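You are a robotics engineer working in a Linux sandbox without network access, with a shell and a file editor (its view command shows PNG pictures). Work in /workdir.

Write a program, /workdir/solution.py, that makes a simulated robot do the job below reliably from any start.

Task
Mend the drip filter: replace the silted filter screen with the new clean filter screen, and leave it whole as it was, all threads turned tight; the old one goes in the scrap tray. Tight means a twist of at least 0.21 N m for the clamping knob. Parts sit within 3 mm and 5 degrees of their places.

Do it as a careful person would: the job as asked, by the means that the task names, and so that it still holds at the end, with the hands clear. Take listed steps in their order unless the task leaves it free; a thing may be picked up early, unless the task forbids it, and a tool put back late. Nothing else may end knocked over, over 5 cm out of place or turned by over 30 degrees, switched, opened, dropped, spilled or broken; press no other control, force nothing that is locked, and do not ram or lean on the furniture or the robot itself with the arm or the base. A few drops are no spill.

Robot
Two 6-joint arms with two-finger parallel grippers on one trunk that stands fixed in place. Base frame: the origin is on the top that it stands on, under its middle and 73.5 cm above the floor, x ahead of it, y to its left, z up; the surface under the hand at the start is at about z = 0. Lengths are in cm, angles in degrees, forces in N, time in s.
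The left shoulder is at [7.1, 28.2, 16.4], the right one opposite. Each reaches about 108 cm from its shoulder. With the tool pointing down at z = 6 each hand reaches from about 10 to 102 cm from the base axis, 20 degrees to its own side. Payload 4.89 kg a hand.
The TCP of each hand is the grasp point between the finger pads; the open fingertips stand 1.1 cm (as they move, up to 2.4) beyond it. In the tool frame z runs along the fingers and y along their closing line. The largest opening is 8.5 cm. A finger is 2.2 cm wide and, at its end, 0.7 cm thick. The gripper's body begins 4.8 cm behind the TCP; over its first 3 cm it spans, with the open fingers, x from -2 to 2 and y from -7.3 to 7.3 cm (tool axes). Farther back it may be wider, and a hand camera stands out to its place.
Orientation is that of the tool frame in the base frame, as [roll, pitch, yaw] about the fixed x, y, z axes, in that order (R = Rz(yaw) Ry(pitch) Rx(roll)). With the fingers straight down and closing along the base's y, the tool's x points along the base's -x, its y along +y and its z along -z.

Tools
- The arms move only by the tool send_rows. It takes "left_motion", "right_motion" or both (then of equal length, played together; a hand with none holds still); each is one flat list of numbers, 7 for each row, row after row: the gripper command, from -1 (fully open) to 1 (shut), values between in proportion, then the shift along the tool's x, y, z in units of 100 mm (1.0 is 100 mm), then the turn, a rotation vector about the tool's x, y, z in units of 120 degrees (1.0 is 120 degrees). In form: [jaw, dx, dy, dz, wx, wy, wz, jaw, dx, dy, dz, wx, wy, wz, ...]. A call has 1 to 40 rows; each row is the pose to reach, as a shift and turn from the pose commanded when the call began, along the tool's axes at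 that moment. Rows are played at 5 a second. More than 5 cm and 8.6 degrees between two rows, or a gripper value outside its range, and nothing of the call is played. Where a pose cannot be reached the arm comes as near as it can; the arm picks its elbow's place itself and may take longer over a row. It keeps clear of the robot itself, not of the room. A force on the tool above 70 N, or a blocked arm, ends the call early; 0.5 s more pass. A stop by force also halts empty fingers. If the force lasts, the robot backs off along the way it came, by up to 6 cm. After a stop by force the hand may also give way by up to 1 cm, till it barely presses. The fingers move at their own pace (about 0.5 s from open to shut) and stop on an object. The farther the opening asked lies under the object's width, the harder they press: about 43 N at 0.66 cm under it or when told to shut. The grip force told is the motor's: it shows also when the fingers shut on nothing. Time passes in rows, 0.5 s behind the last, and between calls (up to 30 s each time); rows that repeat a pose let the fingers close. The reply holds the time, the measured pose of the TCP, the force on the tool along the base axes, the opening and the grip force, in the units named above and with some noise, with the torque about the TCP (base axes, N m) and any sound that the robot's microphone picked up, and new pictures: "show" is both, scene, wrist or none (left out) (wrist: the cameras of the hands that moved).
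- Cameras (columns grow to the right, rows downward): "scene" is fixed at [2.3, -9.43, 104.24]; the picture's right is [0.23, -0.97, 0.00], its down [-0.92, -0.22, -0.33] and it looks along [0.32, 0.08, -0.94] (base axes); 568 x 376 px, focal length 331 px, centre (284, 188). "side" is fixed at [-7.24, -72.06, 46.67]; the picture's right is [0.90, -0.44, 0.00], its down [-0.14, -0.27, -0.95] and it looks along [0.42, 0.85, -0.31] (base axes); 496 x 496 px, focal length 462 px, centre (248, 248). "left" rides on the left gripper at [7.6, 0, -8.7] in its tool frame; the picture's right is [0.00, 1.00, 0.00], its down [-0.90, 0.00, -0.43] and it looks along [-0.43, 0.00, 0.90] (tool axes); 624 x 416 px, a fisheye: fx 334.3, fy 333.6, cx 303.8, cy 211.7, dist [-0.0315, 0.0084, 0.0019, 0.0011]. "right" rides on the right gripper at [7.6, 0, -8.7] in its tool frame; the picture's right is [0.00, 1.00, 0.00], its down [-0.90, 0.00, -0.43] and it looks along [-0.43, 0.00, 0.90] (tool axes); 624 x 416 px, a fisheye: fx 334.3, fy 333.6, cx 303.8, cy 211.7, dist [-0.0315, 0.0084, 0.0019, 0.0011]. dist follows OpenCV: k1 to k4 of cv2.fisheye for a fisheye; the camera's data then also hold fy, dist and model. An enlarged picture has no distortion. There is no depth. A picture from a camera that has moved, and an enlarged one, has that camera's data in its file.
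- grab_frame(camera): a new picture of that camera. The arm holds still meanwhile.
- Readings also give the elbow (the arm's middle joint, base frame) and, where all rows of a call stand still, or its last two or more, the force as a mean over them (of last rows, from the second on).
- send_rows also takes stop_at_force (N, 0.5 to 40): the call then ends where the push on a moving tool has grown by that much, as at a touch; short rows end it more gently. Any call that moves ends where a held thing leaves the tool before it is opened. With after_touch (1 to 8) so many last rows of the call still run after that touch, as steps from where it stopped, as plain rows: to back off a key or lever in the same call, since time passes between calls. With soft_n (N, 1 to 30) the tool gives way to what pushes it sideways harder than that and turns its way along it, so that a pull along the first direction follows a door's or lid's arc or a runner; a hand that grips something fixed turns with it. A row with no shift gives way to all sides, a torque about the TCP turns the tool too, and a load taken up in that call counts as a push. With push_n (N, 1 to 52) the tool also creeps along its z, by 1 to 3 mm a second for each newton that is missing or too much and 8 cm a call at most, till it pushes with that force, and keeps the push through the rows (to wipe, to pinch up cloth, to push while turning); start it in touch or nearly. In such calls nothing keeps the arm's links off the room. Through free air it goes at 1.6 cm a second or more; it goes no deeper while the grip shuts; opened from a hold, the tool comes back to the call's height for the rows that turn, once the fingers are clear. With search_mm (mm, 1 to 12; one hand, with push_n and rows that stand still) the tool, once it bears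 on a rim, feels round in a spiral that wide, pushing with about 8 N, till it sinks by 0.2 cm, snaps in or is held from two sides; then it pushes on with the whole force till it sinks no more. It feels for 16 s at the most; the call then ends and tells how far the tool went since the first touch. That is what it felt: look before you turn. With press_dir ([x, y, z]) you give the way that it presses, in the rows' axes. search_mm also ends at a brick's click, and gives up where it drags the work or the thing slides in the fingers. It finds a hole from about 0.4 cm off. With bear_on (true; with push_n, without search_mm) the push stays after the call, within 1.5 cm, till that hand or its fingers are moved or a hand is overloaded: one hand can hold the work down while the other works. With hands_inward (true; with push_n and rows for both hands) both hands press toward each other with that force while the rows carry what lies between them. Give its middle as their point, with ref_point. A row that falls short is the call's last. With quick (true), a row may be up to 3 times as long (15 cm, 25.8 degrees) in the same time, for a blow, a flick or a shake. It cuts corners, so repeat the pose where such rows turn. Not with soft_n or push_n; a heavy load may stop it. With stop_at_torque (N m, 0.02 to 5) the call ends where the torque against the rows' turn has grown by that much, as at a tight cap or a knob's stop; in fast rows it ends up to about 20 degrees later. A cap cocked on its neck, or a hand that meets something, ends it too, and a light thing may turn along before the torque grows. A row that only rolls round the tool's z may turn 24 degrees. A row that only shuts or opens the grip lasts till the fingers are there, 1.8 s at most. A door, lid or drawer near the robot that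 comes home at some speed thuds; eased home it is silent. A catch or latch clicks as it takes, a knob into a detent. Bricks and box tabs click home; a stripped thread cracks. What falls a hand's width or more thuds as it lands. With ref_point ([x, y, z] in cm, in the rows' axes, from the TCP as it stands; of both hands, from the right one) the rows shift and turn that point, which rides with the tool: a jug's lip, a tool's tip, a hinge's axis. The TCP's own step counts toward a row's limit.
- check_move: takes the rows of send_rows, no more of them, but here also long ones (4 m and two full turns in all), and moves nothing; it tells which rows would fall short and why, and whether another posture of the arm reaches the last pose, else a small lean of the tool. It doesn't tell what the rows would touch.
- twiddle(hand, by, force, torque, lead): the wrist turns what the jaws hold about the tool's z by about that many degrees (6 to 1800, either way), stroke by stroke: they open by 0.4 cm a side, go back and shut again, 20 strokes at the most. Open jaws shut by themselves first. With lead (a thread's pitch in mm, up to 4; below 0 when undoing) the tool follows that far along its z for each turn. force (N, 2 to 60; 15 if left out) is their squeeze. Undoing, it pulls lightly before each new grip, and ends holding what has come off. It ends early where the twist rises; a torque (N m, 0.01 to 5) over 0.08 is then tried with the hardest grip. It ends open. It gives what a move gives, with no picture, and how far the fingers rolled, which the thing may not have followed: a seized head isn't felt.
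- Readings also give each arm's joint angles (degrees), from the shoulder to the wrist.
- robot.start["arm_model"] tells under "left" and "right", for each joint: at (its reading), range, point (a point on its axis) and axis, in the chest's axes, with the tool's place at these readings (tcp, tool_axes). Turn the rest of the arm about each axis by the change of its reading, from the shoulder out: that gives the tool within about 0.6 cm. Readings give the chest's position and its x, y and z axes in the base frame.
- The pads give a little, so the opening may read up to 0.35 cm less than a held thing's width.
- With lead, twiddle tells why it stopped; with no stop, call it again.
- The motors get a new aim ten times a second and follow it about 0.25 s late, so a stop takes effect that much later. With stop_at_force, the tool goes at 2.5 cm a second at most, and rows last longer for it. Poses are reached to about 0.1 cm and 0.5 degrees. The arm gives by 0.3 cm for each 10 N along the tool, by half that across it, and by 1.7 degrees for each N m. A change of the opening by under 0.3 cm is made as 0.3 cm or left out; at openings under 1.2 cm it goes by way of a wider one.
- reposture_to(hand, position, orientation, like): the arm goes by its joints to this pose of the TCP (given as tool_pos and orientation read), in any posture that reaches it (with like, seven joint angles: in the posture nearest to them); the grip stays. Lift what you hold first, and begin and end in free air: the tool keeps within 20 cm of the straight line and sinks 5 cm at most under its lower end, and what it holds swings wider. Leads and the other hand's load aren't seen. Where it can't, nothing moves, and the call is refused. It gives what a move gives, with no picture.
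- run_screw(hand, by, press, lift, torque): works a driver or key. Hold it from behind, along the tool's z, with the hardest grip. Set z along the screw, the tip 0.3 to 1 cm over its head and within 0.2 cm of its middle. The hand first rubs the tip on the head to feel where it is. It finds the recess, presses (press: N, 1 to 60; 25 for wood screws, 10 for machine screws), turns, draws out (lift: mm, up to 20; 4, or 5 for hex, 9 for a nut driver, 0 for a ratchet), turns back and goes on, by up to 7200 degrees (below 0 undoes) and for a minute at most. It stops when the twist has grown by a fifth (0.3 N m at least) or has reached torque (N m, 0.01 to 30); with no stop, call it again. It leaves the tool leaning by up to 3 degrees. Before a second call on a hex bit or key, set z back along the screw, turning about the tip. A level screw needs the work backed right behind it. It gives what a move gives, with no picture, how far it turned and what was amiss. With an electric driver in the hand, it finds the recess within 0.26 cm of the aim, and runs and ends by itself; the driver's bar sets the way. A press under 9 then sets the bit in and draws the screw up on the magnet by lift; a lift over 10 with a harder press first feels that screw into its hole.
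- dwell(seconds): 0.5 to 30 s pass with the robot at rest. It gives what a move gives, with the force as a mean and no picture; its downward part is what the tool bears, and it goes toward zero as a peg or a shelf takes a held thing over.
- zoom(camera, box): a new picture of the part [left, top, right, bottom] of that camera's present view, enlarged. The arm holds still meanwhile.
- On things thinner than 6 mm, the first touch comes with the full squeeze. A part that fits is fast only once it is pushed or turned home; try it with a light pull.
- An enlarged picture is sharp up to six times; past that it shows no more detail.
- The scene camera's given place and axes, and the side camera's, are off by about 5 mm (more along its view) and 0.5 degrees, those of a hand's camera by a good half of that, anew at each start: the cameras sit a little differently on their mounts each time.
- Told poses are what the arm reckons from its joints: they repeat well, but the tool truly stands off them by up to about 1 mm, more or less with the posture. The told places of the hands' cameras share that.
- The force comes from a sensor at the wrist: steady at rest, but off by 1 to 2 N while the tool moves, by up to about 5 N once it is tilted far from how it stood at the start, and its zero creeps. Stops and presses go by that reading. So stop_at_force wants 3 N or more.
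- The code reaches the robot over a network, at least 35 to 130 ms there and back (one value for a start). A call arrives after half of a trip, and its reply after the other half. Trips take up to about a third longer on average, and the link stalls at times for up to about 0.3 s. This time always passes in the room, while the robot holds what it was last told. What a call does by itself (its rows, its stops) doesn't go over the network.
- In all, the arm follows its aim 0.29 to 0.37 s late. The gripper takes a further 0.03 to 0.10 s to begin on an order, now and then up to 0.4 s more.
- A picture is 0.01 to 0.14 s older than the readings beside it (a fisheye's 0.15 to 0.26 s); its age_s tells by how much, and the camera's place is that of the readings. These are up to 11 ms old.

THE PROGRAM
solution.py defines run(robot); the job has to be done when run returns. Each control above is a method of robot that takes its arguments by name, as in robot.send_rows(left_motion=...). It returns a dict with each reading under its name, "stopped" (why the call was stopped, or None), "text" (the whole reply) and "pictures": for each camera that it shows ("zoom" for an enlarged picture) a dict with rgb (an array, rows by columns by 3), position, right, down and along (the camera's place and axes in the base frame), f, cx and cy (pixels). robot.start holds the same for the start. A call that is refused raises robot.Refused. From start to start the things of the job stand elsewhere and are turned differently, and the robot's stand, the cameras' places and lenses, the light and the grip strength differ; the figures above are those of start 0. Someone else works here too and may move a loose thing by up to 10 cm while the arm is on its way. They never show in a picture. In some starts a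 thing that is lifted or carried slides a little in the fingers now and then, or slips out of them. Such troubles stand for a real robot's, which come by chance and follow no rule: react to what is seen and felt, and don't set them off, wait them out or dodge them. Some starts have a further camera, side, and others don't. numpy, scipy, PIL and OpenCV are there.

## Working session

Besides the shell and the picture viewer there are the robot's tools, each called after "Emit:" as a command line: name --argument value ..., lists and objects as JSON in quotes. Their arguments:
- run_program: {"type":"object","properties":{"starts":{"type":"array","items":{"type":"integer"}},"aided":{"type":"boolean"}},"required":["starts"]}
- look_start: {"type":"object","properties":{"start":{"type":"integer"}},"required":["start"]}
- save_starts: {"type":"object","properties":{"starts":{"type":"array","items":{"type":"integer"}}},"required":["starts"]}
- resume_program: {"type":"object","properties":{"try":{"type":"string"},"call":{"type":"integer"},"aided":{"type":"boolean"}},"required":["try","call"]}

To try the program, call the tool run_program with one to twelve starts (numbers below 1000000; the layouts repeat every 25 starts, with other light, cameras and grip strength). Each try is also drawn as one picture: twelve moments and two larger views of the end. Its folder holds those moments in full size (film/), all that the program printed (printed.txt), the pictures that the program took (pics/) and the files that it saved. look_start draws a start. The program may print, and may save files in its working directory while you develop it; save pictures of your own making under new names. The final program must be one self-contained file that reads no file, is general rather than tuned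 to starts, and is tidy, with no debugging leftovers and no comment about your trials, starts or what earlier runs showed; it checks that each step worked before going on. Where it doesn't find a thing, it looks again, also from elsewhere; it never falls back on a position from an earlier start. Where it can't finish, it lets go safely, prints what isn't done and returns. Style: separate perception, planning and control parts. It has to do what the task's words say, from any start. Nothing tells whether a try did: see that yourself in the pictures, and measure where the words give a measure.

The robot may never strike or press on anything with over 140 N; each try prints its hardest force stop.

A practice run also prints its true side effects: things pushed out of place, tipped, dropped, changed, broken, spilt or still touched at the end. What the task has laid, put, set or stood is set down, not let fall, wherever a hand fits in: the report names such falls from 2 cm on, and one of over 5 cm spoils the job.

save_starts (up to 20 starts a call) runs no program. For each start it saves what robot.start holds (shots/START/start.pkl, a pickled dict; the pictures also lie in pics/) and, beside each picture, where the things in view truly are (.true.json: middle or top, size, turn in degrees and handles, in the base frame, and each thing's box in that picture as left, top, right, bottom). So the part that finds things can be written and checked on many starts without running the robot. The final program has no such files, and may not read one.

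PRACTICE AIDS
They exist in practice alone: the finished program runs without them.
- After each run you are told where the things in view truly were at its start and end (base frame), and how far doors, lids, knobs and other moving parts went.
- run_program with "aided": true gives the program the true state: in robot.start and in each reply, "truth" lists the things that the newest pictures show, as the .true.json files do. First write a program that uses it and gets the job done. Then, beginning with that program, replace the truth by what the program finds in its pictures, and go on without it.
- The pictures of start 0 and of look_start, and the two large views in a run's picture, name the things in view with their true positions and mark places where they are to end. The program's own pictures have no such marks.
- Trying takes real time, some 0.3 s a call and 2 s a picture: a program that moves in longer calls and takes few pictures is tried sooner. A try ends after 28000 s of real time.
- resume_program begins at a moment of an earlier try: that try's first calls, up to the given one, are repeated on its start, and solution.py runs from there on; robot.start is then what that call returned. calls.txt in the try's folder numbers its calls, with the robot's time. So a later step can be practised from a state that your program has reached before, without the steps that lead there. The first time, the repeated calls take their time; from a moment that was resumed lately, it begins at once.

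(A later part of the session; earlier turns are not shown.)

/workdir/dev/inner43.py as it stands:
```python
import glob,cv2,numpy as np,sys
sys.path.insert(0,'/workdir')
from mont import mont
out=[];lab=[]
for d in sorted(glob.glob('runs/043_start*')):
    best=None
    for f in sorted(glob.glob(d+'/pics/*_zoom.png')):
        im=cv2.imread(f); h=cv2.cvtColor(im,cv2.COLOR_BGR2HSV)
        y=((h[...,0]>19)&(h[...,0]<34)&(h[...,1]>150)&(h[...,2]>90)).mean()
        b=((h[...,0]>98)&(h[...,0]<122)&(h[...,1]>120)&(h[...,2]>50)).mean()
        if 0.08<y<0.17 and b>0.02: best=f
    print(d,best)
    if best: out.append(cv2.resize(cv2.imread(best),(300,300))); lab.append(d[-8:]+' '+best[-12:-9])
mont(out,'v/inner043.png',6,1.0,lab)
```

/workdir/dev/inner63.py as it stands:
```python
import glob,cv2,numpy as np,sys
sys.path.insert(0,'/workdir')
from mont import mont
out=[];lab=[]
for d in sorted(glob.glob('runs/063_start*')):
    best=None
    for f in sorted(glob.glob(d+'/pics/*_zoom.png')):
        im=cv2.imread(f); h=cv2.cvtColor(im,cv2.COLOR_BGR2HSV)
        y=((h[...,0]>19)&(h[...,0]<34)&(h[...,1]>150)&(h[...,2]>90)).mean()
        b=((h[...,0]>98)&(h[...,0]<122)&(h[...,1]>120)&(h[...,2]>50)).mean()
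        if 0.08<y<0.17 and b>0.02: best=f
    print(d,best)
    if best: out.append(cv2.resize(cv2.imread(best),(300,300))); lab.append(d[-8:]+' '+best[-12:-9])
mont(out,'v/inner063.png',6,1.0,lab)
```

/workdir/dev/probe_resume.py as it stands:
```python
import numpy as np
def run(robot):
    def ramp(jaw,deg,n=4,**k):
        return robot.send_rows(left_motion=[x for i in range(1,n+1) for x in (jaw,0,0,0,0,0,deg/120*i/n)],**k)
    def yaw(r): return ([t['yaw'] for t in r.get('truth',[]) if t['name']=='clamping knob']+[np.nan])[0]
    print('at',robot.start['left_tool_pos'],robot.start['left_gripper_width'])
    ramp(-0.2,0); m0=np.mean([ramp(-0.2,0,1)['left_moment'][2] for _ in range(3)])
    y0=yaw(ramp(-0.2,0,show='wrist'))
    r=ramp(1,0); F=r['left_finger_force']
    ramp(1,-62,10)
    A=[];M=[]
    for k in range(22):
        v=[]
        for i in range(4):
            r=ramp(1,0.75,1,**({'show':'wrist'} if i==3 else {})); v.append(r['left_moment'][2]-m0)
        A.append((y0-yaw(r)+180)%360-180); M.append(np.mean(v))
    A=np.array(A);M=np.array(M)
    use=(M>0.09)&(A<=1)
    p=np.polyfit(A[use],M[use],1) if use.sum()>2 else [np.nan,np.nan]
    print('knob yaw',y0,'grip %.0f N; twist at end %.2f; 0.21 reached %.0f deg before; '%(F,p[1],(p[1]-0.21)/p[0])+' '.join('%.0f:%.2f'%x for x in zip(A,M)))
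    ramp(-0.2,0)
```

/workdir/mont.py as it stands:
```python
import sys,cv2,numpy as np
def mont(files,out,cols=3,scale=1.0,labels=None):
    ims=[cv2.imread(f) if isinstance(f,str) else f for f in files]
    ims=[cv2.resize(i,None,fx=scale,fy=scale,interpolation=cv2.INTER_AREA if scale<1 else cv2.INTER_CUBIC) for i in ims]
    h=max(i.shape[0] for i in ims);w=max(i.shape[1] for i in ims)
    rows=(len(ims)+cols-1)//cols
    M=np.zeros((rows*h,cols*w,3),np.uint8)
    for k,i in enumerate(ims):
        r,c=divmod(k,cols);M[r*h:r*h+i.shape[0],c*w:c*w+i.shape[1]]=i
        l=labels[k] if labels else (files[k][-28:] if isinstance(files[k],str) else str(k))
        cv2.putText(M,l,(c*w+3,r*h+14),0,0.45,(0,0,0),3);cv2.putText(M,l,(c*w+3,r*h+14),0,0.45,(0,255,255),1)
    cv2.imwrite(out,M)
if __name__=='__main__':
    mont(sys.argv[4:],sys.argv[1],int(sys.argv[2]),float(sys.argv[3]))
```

Emit:
run_program --starts '[1211,1214,1217,1219,1221,1223,1225,1228,1231,1234]'

```text
start 1211: the program ran to its end; ended at 652 s after 380 calls; force stops 0; side effects: none; picture: runs/063_start1211/film.png
truly, at the start (base frame, cm): filter head middle [32.8, 14.3, 9.4], turned -102.0 degrees; clean filter screen middle [24.4, -22.4, 4.9], turned -159.0 degrees; filter housing middle [32.8, 14.3, 11.6], turned -102.0 degrees; clamping knob middle [32.8, 14.3, 17.5], turned -102.0 degrees; filter scrap top [29.4, -7.5, 1.3], turned 180.0 degrees; drip filter leaflet middle [64.3, -6.8, 13.3], turned -90.0 degrees; filter parts board middle [36.3, 5.8, 0.5], turned -90.0 degrees
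truly, at the end (base frame, cm): filter head middle [32.8, 14.3, 9.4], turned -102.0 degrees; clean filter screen middle [32.8, 14.3, 10.4], turned -159.0 degrees; filter housing middle [32.8, 14.3, 11.5], turned -102.0 degrees; clamping knob middle [32.8, 14.3, 17.5], turned -129.0 degrees; silted filter screen middle [29.3, -7.6, 5.3], turned -102.0 degrees; filter scrap top [29.4, -7.5, 1.3], turned 180.0 degrees
Done: clear the other arm away.
Done: find the things.
Done: calibrate the camera.
Done: take off the clamping knob.
Done: take off the housing.
Done: take off the pressure cone.
Done: put the silted screen in the scrap tray.
Done: fit the clean screen.
Done: fit the pressure cone.
Done: fit the housing.
Done: screw the clamping knob tight.
Done: see that the silted screen is still in the tray.
The filter is mended.

start 1214: the program ran to its end; ended at 707 s after 409 calls; force stops 0; side effects: none; picture: runs/063_start1214/film.png
truly, at the start (base frame, cm): filter head middle [32.7, 17.8, 9.4], turned -128.0 degrees; clean filter screen middle [29.6, -10.5, 4.9], turned -13.0 degrees; filter housing middle [32.7, 17.8, 11.6], turned -128.0 degrees; clamping knob middle [32.7, 17.8, 17.5], turned -128.0 degrees; filter scrap top [18.9, -5.7, 1.3], turned -9.0 degrees; basil seed tin lid middle [66.0, 59.2, 1.8], turned 96.0 degrees; basil seed tin middle [66.0, 59.2, 1.0], turned 96.0 degrees; drip filter leaflet middle [61.5, 3.0, 13.3], turned -91.0 degrees; filter parts board middle [31.6, 14.4, 0.5], turned -90.0 degrees; scrap tray middle [18.9, -5.7, 2.2], turned -9.0 degrees
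truly, at the end (base frame, cm): filter head middle [32.7, 17.9, 9.4], turned -128.0 degrees; clean filter screen middle [32.7, 17.9, 10.4], turned -13.0 degrees; filter housing middle [32.7, 17.9, 11.5], turned -128.0 degrees; clamping knob middle [32.7, 17.9, 17.5], turned -125.0 degrees; silted filter screen middle [18.8, -5.8, 5.3], turned -128.0 degrees; filter scrap top [19.0, -5.7, 1.3], turned -9.0 degrees; filter parts board middle [31.6, 14.4, 0.5], turned -90.0 degrees; drip filter leaflet middle [61.5, 3.0, 13.3], turned -91.0 degrees
Done: clear the other arm away.
Done: find the things.
Done: calibrate the camera.
Done: take off the clamping knob.
Done: take off the housing.
While trying to take off the pressure cone: the part slipped out of the fingers.
Done: take off the pressure cone.
Done: put the silted screen in the scrap tray.
Done: fit the clean screen.
Done: fit the pressure cone.
Done: fit the housing.
Done: screw the clamping knob tight.
Done: see that the silted screen is still in the tray.
The filter is mended.

start 1217: the program ran to its end; ended at 780 s after 456 calls; force stops 0; side effects: none; picture: runs/063_start1217/film.png
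truly, at the start (base frame, cm): filter head middle [24.8, 21.8, 9.4], turned -108.0 degrees; clean filter screen middle [15.2, -2.2, 4.9], turned 124.0 degrees; filter housing middle [24.8, 21.8, 11.6], turned -108.0 degrees; clamping knob middle [24.8, 21.8, 17.5], turned -108.0 degrees; filter scrap top [36.8, -18.5, 1.3], turned -91.0 degrees; filter parts board middle [30.3, 12.6, 0.5], turned -91.0 degrees; basil seed tin lid middle [61.0, 54.2, 1.8], turned 95.0 degrees; drip filter leaflet middle [59.3, -11.8, 13.3], turned -90.0 degrees; basil seed tin middle [61.0, 54.2, 1.0], turned 95.0 degrees; scrap tray middle [36.8, -18.5, 2.2], turned -91.0 degrees
truly, at the end (base frame, cm): filter head middle [24.7, 21.9, 9.4], turned -107.0 degrees; clean filter screen middle [24.8, 21.9, 10.4], turned 125.0 degrees; filter housing middle [24.7, 21.9, 11.5], turned -112.0 degrees; clamping knob middle [24.7, 21.9, 17.5], turned -122.0 degrees; silted filter screen middle [36.7, -18.6, 5.3], turned -107.0 degrees; filter scrap top [36.8, -18.5, 1.3], turned -91.0 degrees; filter parts board middle [30.3, 12.6, 0.5], turned -91.0 degrees
Done: clear the other arm away.
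Done: find the things.
Done: calibrate the camera.
Done: take off the clamping knob.
Done: take off the housing.
Done: take off the pressure cone.
Done: put the silted screen in the scrap tray.
Done: fit the clean screen.
Done: fit the pressure cone.
While trying to fit the housing: the housing is no longer where it was.
While trying to fit the housing: the housing did not sit well in the fingers.
Done: fit the housing.
Done: screw the clamping knob tight.
Done: see that the silted screen is still in the tray.
The filter is mended.

start 1219: the program ran to its end; ended at 698 s after 383 calls; force stops 0; side effects: none; picture: runs/063_start1219/film.png
truly, at the start (base frame, cm): filter head middle [35.5, 12.0, 9.4], turned -149.0 degrees; clean filter screen middle [19.0, -12.9, 4.9], turned 65.0 degrees; filter housing middle [35.5, 12.0, 11.6], turned -149.0 degrees; clamping knob middle [35.5, 12.0, 17.5], turned -149.0 degrees; filter scrap top [39.1, -18.2, 1.3], turned -91.0 degrees; drip filter leaflet middle [63.9, -7.2, 13.3], turned -89.0 degrees; basil seed tin lid middle [66.0, 59.2, 1.8], turned 95.0 degrees; scrap tray middle [39.1, -18.2, 2.2], turned -91.0 degrees; basil seed tin middle [66.0, 59.2, 1.0], turned 95.0 degrees
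truly, at the end (base frame, cm): filter head middle [35.5, 12.1, 9.4], turned -148.0 degrees; clean filter screen middle [35.6, 12.1, 10.4], turned 65.0 degrees; filter housing middle [35.6, 12.0, 11.5], turned -148.0 degrees; clamping knob middle [35.5, 12.1, 17.5], turned -175.0 degrees; silted filter screen middle [39.0, -18.2, 5.3], turned -148.0 degrees; filter scrap top [39.2, -18.2, 1.3], turned -91.0 degrees; filter parts board middle [33.0, 13.0, 0.5], turned -91.0 degrees
Done: clear the other arm away.
Done: find the things.
Done: calibrate the camera.
Done: take off the clamping knob.
Done: take off the housing.
Done: take off the pressure cone.
Done: put the silted screen in the scrap tray.
Done: fit the clean screen.
Done: fit the pressure cone.
Done: fit the housing.
Done: screw the clamping knob tight.
Done: see that the silted screen is still in the tray.
The filter is mended.

start 1221: the program ran to its end; ended at 643 s after 370 calls; force stops 0; side effects: none; picture: runs/063_start1221/film.png
truly, at the start (base frame, cm): filter head middle [34.6, 20.0, 9.4], turned -53.0 degrees; clean filter screen middle [19.1, 3.5, 4.9], turned 115.0 degrees; filter housing middle [34.6, 20.0, 11.6], turned -53.0 degrees; clamping knob middle [34.6, 20.0, 17.5], turned -53.0 degrees; filter scrap top [40.1, -19.5, 1.3], turned -92.0 degrees; drip filter leaflet middle [64.3, -6.8, 13.3], turned -90.0 degrees; scrap tray middle [40.1, -19.5, 2.2], turned -92.0 degrees; filter parts board middle [34.1, 11.7, 0.5], turned -92.0 degrees
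truly, at the end (base frame, cm): filter head middle [34.6, 20.0, 9.4], turned -52.0 degrees; clean filter screen middle [34.7, 20.1, 10.4], turned 116.0 degrees; filter housing middle [34.7, 20.1, 11.5], turned -52.0 degrees; clamping knob middle [34.6, 20.0, 17.5], turned -76.0 degrees; silted filter screen middle [40.0, -19.6, 5.3], turned -52.0 degrees; filter scrap top [40.1, -19.6, 1.3], turned -92.0 degrees; filter parts board middle [34.1, 11.7, 0.5], turned -92.0 degrees
Done: clear the other arm away.
Done: find the things.
Done: calibrate the camera.
Done: take off the clamping knob.
Done: take off the housing.
Done: take off the pressure cone.
Done: put the silted screen in the scrap tray.
Done: fit the clean screen.
Done: fit the pressure cone.
Done: fit the housing.
Done: screw the clamping knob tight.
Done: see that the silted screen is still in the tray.
The filter is mended.

start 1223: the program ran to its end; ended at 656 s after 393 calls; force stops 0; side effects: none; picture: runs/063_start1223/film.png
truly, at the start (base frame, cm): filter head middle [36.9, 21.1, 9.4], turned -43.0 degrees; clean filter screen middle [28.1, 3.4, 4.9], turned -58.0 degrees; filter housing middle [36.9, 21.1, 11.6], turned -43.0 degrees; clamping knob middle [36.9, 21.1, 17.5], turned -43.0 degrees; filter scrap top [41.9, -16.1, 1.3], turned -89.0 degrees; drip filter leaflet middle [64.3, -6.8, 13.3], turned -90.0 degrees; scrap tray middle [41.9, -16.1, 2.2], turned -89.0 degrees; basil seed tin lid middle [66.0, 59.2, 1.8], turned 96.0 degrees
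truly, at the end (base frame, cm): filter head middle [36.9, 21.2, 9.4], turned -42.0 degrees; clean filter screen middle [36.9, 21.2, 10.4], turned -57.0 degrees; filter housing middle [36.9, 21.2, 11.5], turned -43.0 degrees; clamping knob middle [36.9, 21.2, 17.5], turned -119.0 degrees; silted filter screen middle [41.8, -16.1, 5.3], turned -44.0 degrees; filter scrap top [42.0, -16.1, 1.3], turned -89.0 degrees; filter parts board middle [34.3, 14.8, 0.5], turned -89.0 degrees
Done: clear the other arm away.
Done: find the things.
Done: calibrate the camera.
Done: take off the clamping knob.
Done: take off the housing.
Done: take off the pressure cone.
Done: put the silted screen in the scrap tray.
Done: fit the clean screen.
Done: fit the pressure cone.
Done: fit the housing.
Done: screw the clamping knob tight.
Done: see that the silted screen is still in the tray.
The filter is mended.

start 1225: the program ran to its end; ended at 671 s after 387 calls; force stops 0; side effects: none; picture: runs/063_start1225/film.png
truly, at the start (base frame, cm): filter head middle [39.1, 14.5, 9.4], turned -86.0 degrees; clean filter screen middle [19.8, -7.5, 4.9], turned 162.0 degrees; filter housing middle [39.1, 14.5, 11.6], turned -86.0 degrees; clamping knob middle [39.1, 14.5, 17.5], turned -86.0 degrees; filter scrap top [33.1, -8.4, 1.3], turned 10.0 degrees; drip filter leaflet middle [64.4, -6.6, 13.3], turned -90.0 degrees; scrap tray middle [33.1, -8.4, 2.2], turned 10.0 degrees
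truly, at the end (base frame, cm): filter head middle [39.0, 14.5, 9.4], turned -86.0 degrees; clean filter screen middle [39.0, 14.5, 10.4], turned 162.0 degrees; filter housing middle [39.1, 14.6, 11.5], turned -86.0 degrees; clamping knob middle [39.0, 14.5, 17.5], turned -82.0 degrees; silted filter screen middle [33.0, -8.4, 5.3], turned -89.0 degrees; filter scrap top [33.1, -8.4, 1.3], turned 10.0 degrees; filter parts board middle [35.1, 11.7, 0.5], turned -88.0 degrees
Done: clear the other arm away.
Done: find the things.
Done: calibrate the camera.
Done: take off the clamping knob.
Done: take off the housing.
Done: take off the pressure cone.
Done: put the silted screen in the scrap tray.
Done: fit the clean screen.
Done: fit the pressure cone.
Done: fit the housing.
Done: screw the clamping knob tight.
Done: see that the silted screen is still in the tray.
The filter is mended.

start 1228: the program ran to its end; ended at 661 s after 374 calls; force stops 0; side effects: none; picture: runs/063_start1228/film.png
truly, at the start (base frame, cm): filter head middle [26.5, 12.3, 9.4], turned -94.0 degrees; clean filter screen middle [20.8, -11.0, 4.9], turned -18.0 degrees; filter housing middle [26.5, 12.3, 11.6], turned -94.0 degrees; clamping knob middle [26.5, 12.3, 17.5], turned -94.0 degrees; filter scrap top [39.6, -21.2, 1.3], turned -91.0 degrees; drip filter leaflet middle [64.5, -9.1, 13.3], turned -89.0 degrees; scrap tray middle [39.6, -21.2, 2.2], turned -91.0 degrees
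truly, at the end (base frame, cm): filter head middle [26.5, 12.3, 9.4], turned -94.0 degrees; clean filter screen middle [26.6, 12.3, 10.4], turned -18.0 degrees; filter housing middle [26.6, 12.3, 11.5], turned -94.0 degrees; clamping knob middle [26.5, 12.3, 17.5], turned -39.0 degrees; silted filter screen middle [39.6, -21.3, 5.3], turned -91.0 degrees; filter scrap top [39.6, -21.2, 1.3], turned -91.0 degrees; filter parts board middle [33.3, 9.9, 0.5], turned -91.0 degrees
Done: clear the other arm away.
Done: find the things.
Done: calibrate the camera.
Done: take off the clamping knob.
Done: take off the housing.
Done: take off the pressure cone.
Done: put the silted screen in the scrap tray.
Done: fit the clean screen.
Done: fit the pressure cone.
Done: fit the housing.
Done: screw the clamping knob tight.
Done: see that the silted screen is still in the tray.
The filter is mended.

start 1231: the program ran to its end; ended at 659 s after 375 calls; force stops 0; side effects: none; picture: runs/063_start1231/film.png
truly, at the start (base frame, cm): filter head middle [25.3, 19.3, 9.4], turned -96.0 degrees; clean filter screen middle [20.2, -9.0, 4.9], turned -140.0 degrees; filter housing middle [25.3, 19.3, 11.6], turned -96.0 degrees; clamping knob middle [25.3, 19.3, 17.5], turned -96.0 degrees; filter scrap top [32.3, -5.0, 1.3], turned 74.0 degrees; drip filter leaflet middle [63.7, -10.0, 13.3], turned -91.0 degrees; scrap tray middle [32.3, -5.0, 2.2], turned 74.0 degrees; basil seed tin lid middle [66.0, 59.2, 1.8], turned 96.0 degrees; basil seed tin middle [66.0, 59.2, 1.0], turned 96.0 degrees
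truly, at the end (base frame, cm): filter head middle [25.2, 19.3, 9.4], turned -96.0 degrees; clean filter screen middle [25.3, 19.3, 10.4], turned -138.0 degrees; filter housing middle [25.2, 19.4, 11.5], turned -96.0 degrees; clamping knob middle [25.2, 19.3, 17.5], turned -130.0 degrees; silted filter screen middle [32.4, -5.1, 5.3], turned -95.0 degrees; filter scrap top [32.4, -5.0, 1.3], turned 74.0 degrees; filter parts board middle [32.7, 18.0, 0.5], turned -91.0 degrees
Done: clear the other arm away.
Done: find the things.
Done: calibrate the camera.
Done: take off the clamping knob.
Done: take off the housing.
Done: take off the pressure cone.
Done: put the silted screen in the scrap tray.
Done: fit the clean screen.
Done: fit the pressure cone.
Done: fit the housing.
Done: screw the clamping knob tight.
Done: see that the silted screen is still in the tray.
The filter is mended.

start 1234: the program ran to its end; ended at 730 s after 406 calls; force stops 0; side effects: none; picture: runs/063_start1234/film.png
truly, at the start (base frame, cm): filter head middle [35.6, 2.1, 9.4], turned -140.0 degrees; clean filter screen middle [21.1, -16.3, 4.9], turned 127.0 degrees; filter housing middle [35.6, 2.1, 11.6], turned -140.0 degrees; clamping knob middle [35.6, 2.1, 17.5], turned -140.0 degrees; filter scrap top [36.4, -18.1, 1.3], turned -159.0 degrees; drip filter leaflet middle [64.3, -11.8, 13.3], turned -90.0 degrees; filter parts board middle [34.4, 5.5, 0.5], turned -88.0 degrees; scrap tray middle [36.4, -18.1, 2.2], turned -159.0 degrees
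truly, at the end (base frame, cm): filter head middle [35.6, 2.1, 9.4], turned -140.0 degrees; clean filter screen middle [35.6, 2.1, 10.4], turned 128.0 degrees; filter housing middle [35.6, 2.1, 11.5], turned -139.0 degrees; clamping knob middle [35.6, 2.1, 17.5], turned -145.0 degrees; silted filter screen middle [36.3, -18.2, 5.3], turned -136.0 degrees; filter scrap top [36.4, -18.1, 1.3], turned -159.0 degrees
Done: clear the other arm away.
Done: find the things.
Done: calibrate the camera.
Done: take off the clamping knob.
Done: take off the housing.
Done: take off the pressure cone.
Done: put the silted screen in the scrap tray.
Done: fit the clean screen.
Done: fit the pressure cone.
While trying to fit the housing: the housing is no longer where it was.
Done: fit the housing.
Done: screw the clamping knob tight.
Done: see that the silted screen is still in the tray.
The filter is mended.
```

```bash
cd /workdir && cmp solution.py dev/solution_063.py && echo same; ls runs/063_start1228 ; for s in 063_start1228 059_start1128 059_start1131 063_start1231; do echo $s; grep -B7 -A5 twiddle runs/$s/calls.txt | awk '{printf "%s:%s(%s) ", $1,$2,substr($4,1,4)} END{print ""}'; done; python3 mont.py v/end063.png 4 0.6 runs/063_start*/film/11_*.png && sed 's/043/063/g' dev/inner43.py > dev/inner63.py && python3 dev/inner63.py | grep -c png; ls runs/063_start1228/pics | grep zoom.png | tail -4
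```

```text
same
calls.txt
film
film.png
pics
printed.txt
solution.py
063_start1228
347:573.7(send) 348:574.7(send) 349:578.4(send) 350:579.7(send) 351:588.7(send) 352:589.7(send) 353:592.4(send) 354:605.6(twid) 355:619.4(twid) 356:631.3(twid) 357:632.6(send) 358:639.4(send) 359:640.5(send) 360:641.8(send) 361:643.7(send) 
059_start1128
404:705.5(send) 405:706.7(send) 406:710.5(send) 407:712.0(send) 408:713.2(send) 409:714.4(send) 410:716.0(send) 411:729.4(twid) 412:742.4(twid) 413:744.5(send) 414:751.7(send) 415:752.9(send) 416:754.3(send) 417:755.5(send) 
059_start1131
343:567.6(send) 344:568.6(send) 345:572.3(send) 346:573.5(send) 347:582.3(send) 348:583.6(send) 349:586.2(send) 350:599.4(twid) 351:612.1(twid) 352:613.9(send) 353:620.8(send) 354:621.9(send) 355:623.1(send) 356:624.0(send) 
063_start1231
349:593.7(send) 350:594.9(send) 351:598.6(send) 352:599.9(send) 353:601.2(send) 354:602.3(send) 355:603.9(send) 356:617.4(twid) 357:630.0(twid) 358:631.3(send) 359:638.2(send) 360:639.4(send) 361:640.7(send) 362:641.7(send) 
10
360_zoom.png
363_zoom.png
412_zoom.png
415_zoom.png
```

View /workdir/v/end063.png

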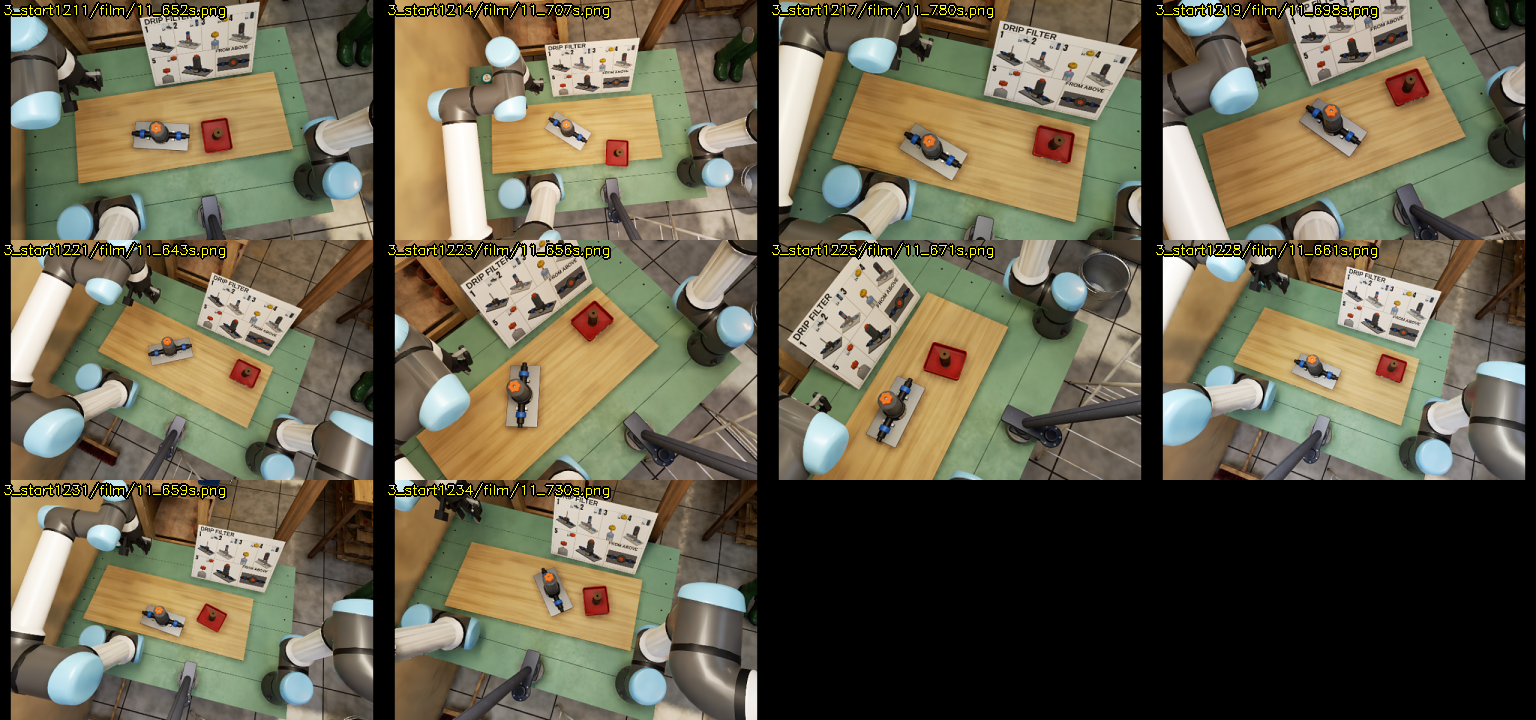

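View /workdir/v/inner063.png

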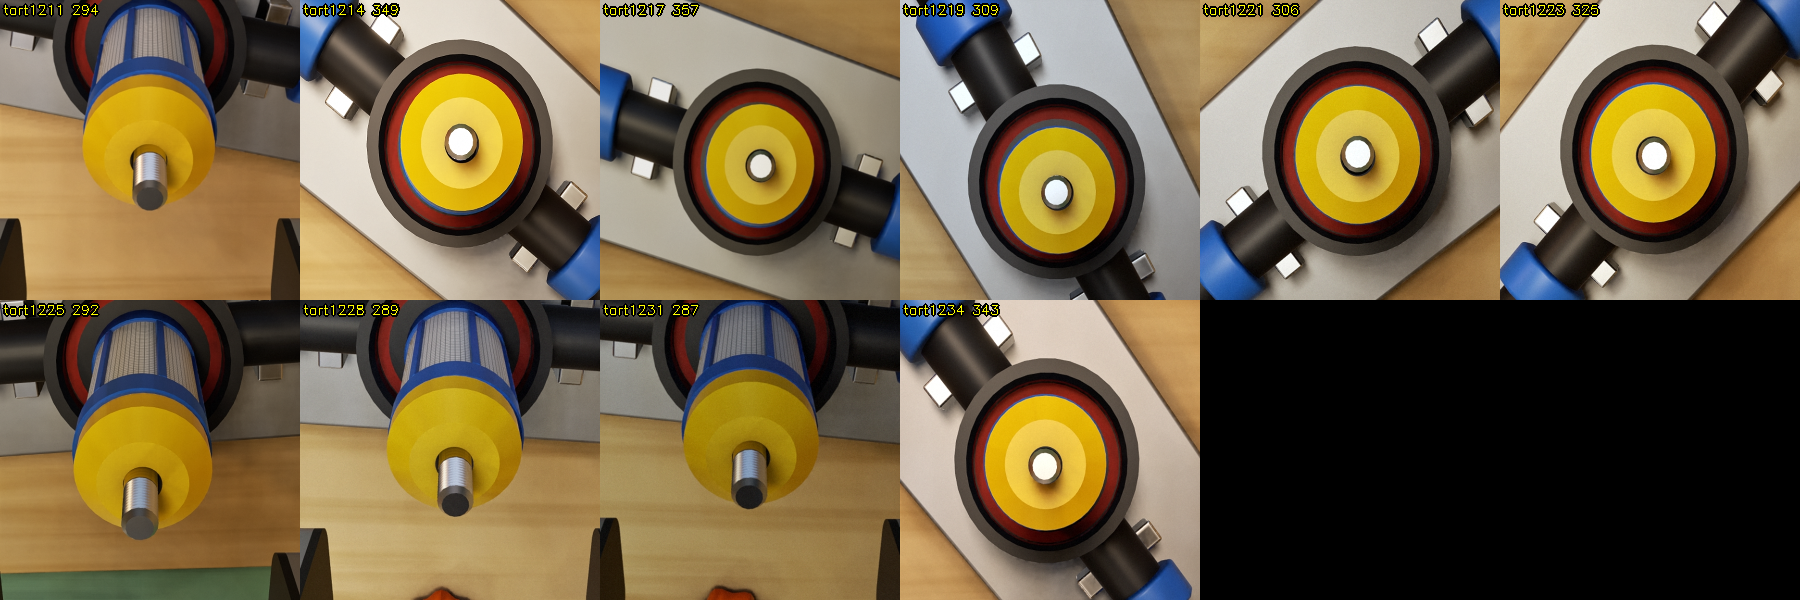

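```bash
cd /workdir && { cat dev/solution_063.py; echo; echo "_job = run"; sed 's/^def run(robot):/def _probe(robot):/' dev/probe_resume.py; printf '\ndef run(robot):\n    (_probe if robot.start["clock"] > 100 else _job)(robot)\n'; } > solution.py && python3 -m py_compile solution.py
```

```text
(no output)
```

Emit:
resume_program --try "063_start1228" --call 359 --aided true

```text
start 1228: the program ran to its end; ended at 733 s after 96 calls; force stops 0; side effects: none; picture: runs/064_start1228/film.png
truly, at the start (base frame, cm): filter head middle [26.5, 12.3, 9.4], turned -94.0 degrees; clean filter screen middle [20.8, -11.0, 4.9], turned -18.0 degrees; filter housing middle [26.5, 12.3, 11.6], turned -94.0 degrees; clamping knob middle [26.5, 12.3, 17.5], turned -94.0 degrees; filter scrap top [39.6, -21.2, 1.3], turned -91.0 degrees; drip filter leaflet middle [64.5, -9.1, 13.3], turned -89.0 degrees; scrap tray middle [39.6, -21.2, 2.2], turned -91.0 degrees
truly, at the end (base frame, cm): filter head middle [26.5, 12.3, 9.4], turned -95.0 degrees; clean filter screen middle [26.5, 12.4, 10.4], turned -19.0 degrees; filter housing middle [26.5, 12.4, 11.5], turned -94.0 degrees; clamping knob middle [26.5, 12.3, 17.5], turned -39.0 degrees; silted filter screen middle [39.5, -21.3, 5.3], turned -92.0 degrees; filter scrap top [39.6, -21.2, 1.3], turned -91.0 degrees; filter parts board middle [33.3, 9.9, 0.5], turned -91.0 degrees; scrap tray middle [39.6, -21.2, 2.2], turned -91.0 degrees; drip filter leaflet middle [64.5, -9.1, 13.3], turned -89.0 degrees
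at [26.55, 12.27, 19.26] 5.24
knob yaw -39.0 grip 37 N; twist at end 0.63; 0.21 reached 23 deg before; -53:-0.01 -50:-0.01 -47:0.02 -44:0.03 -41:0.05 -38:0.08 -35:0.11 -32:0.10 -29:0.10 -26:0.11 -23:0.21 -21:0.19 -18:0.30 -15:0.38 -13:0.35 -10:0.36 -8:0.39 -5:0.49 -3:0.57 -2:0.73 -1:0.69 0:0.66
```

```bash
cd /workdir && cp dev/solution_063.py solution.py && cmp solution.py runs/063_start1228/solution.py && echo "restored: identical to the tested file"
```

```text
restored: identical to the tested file
```

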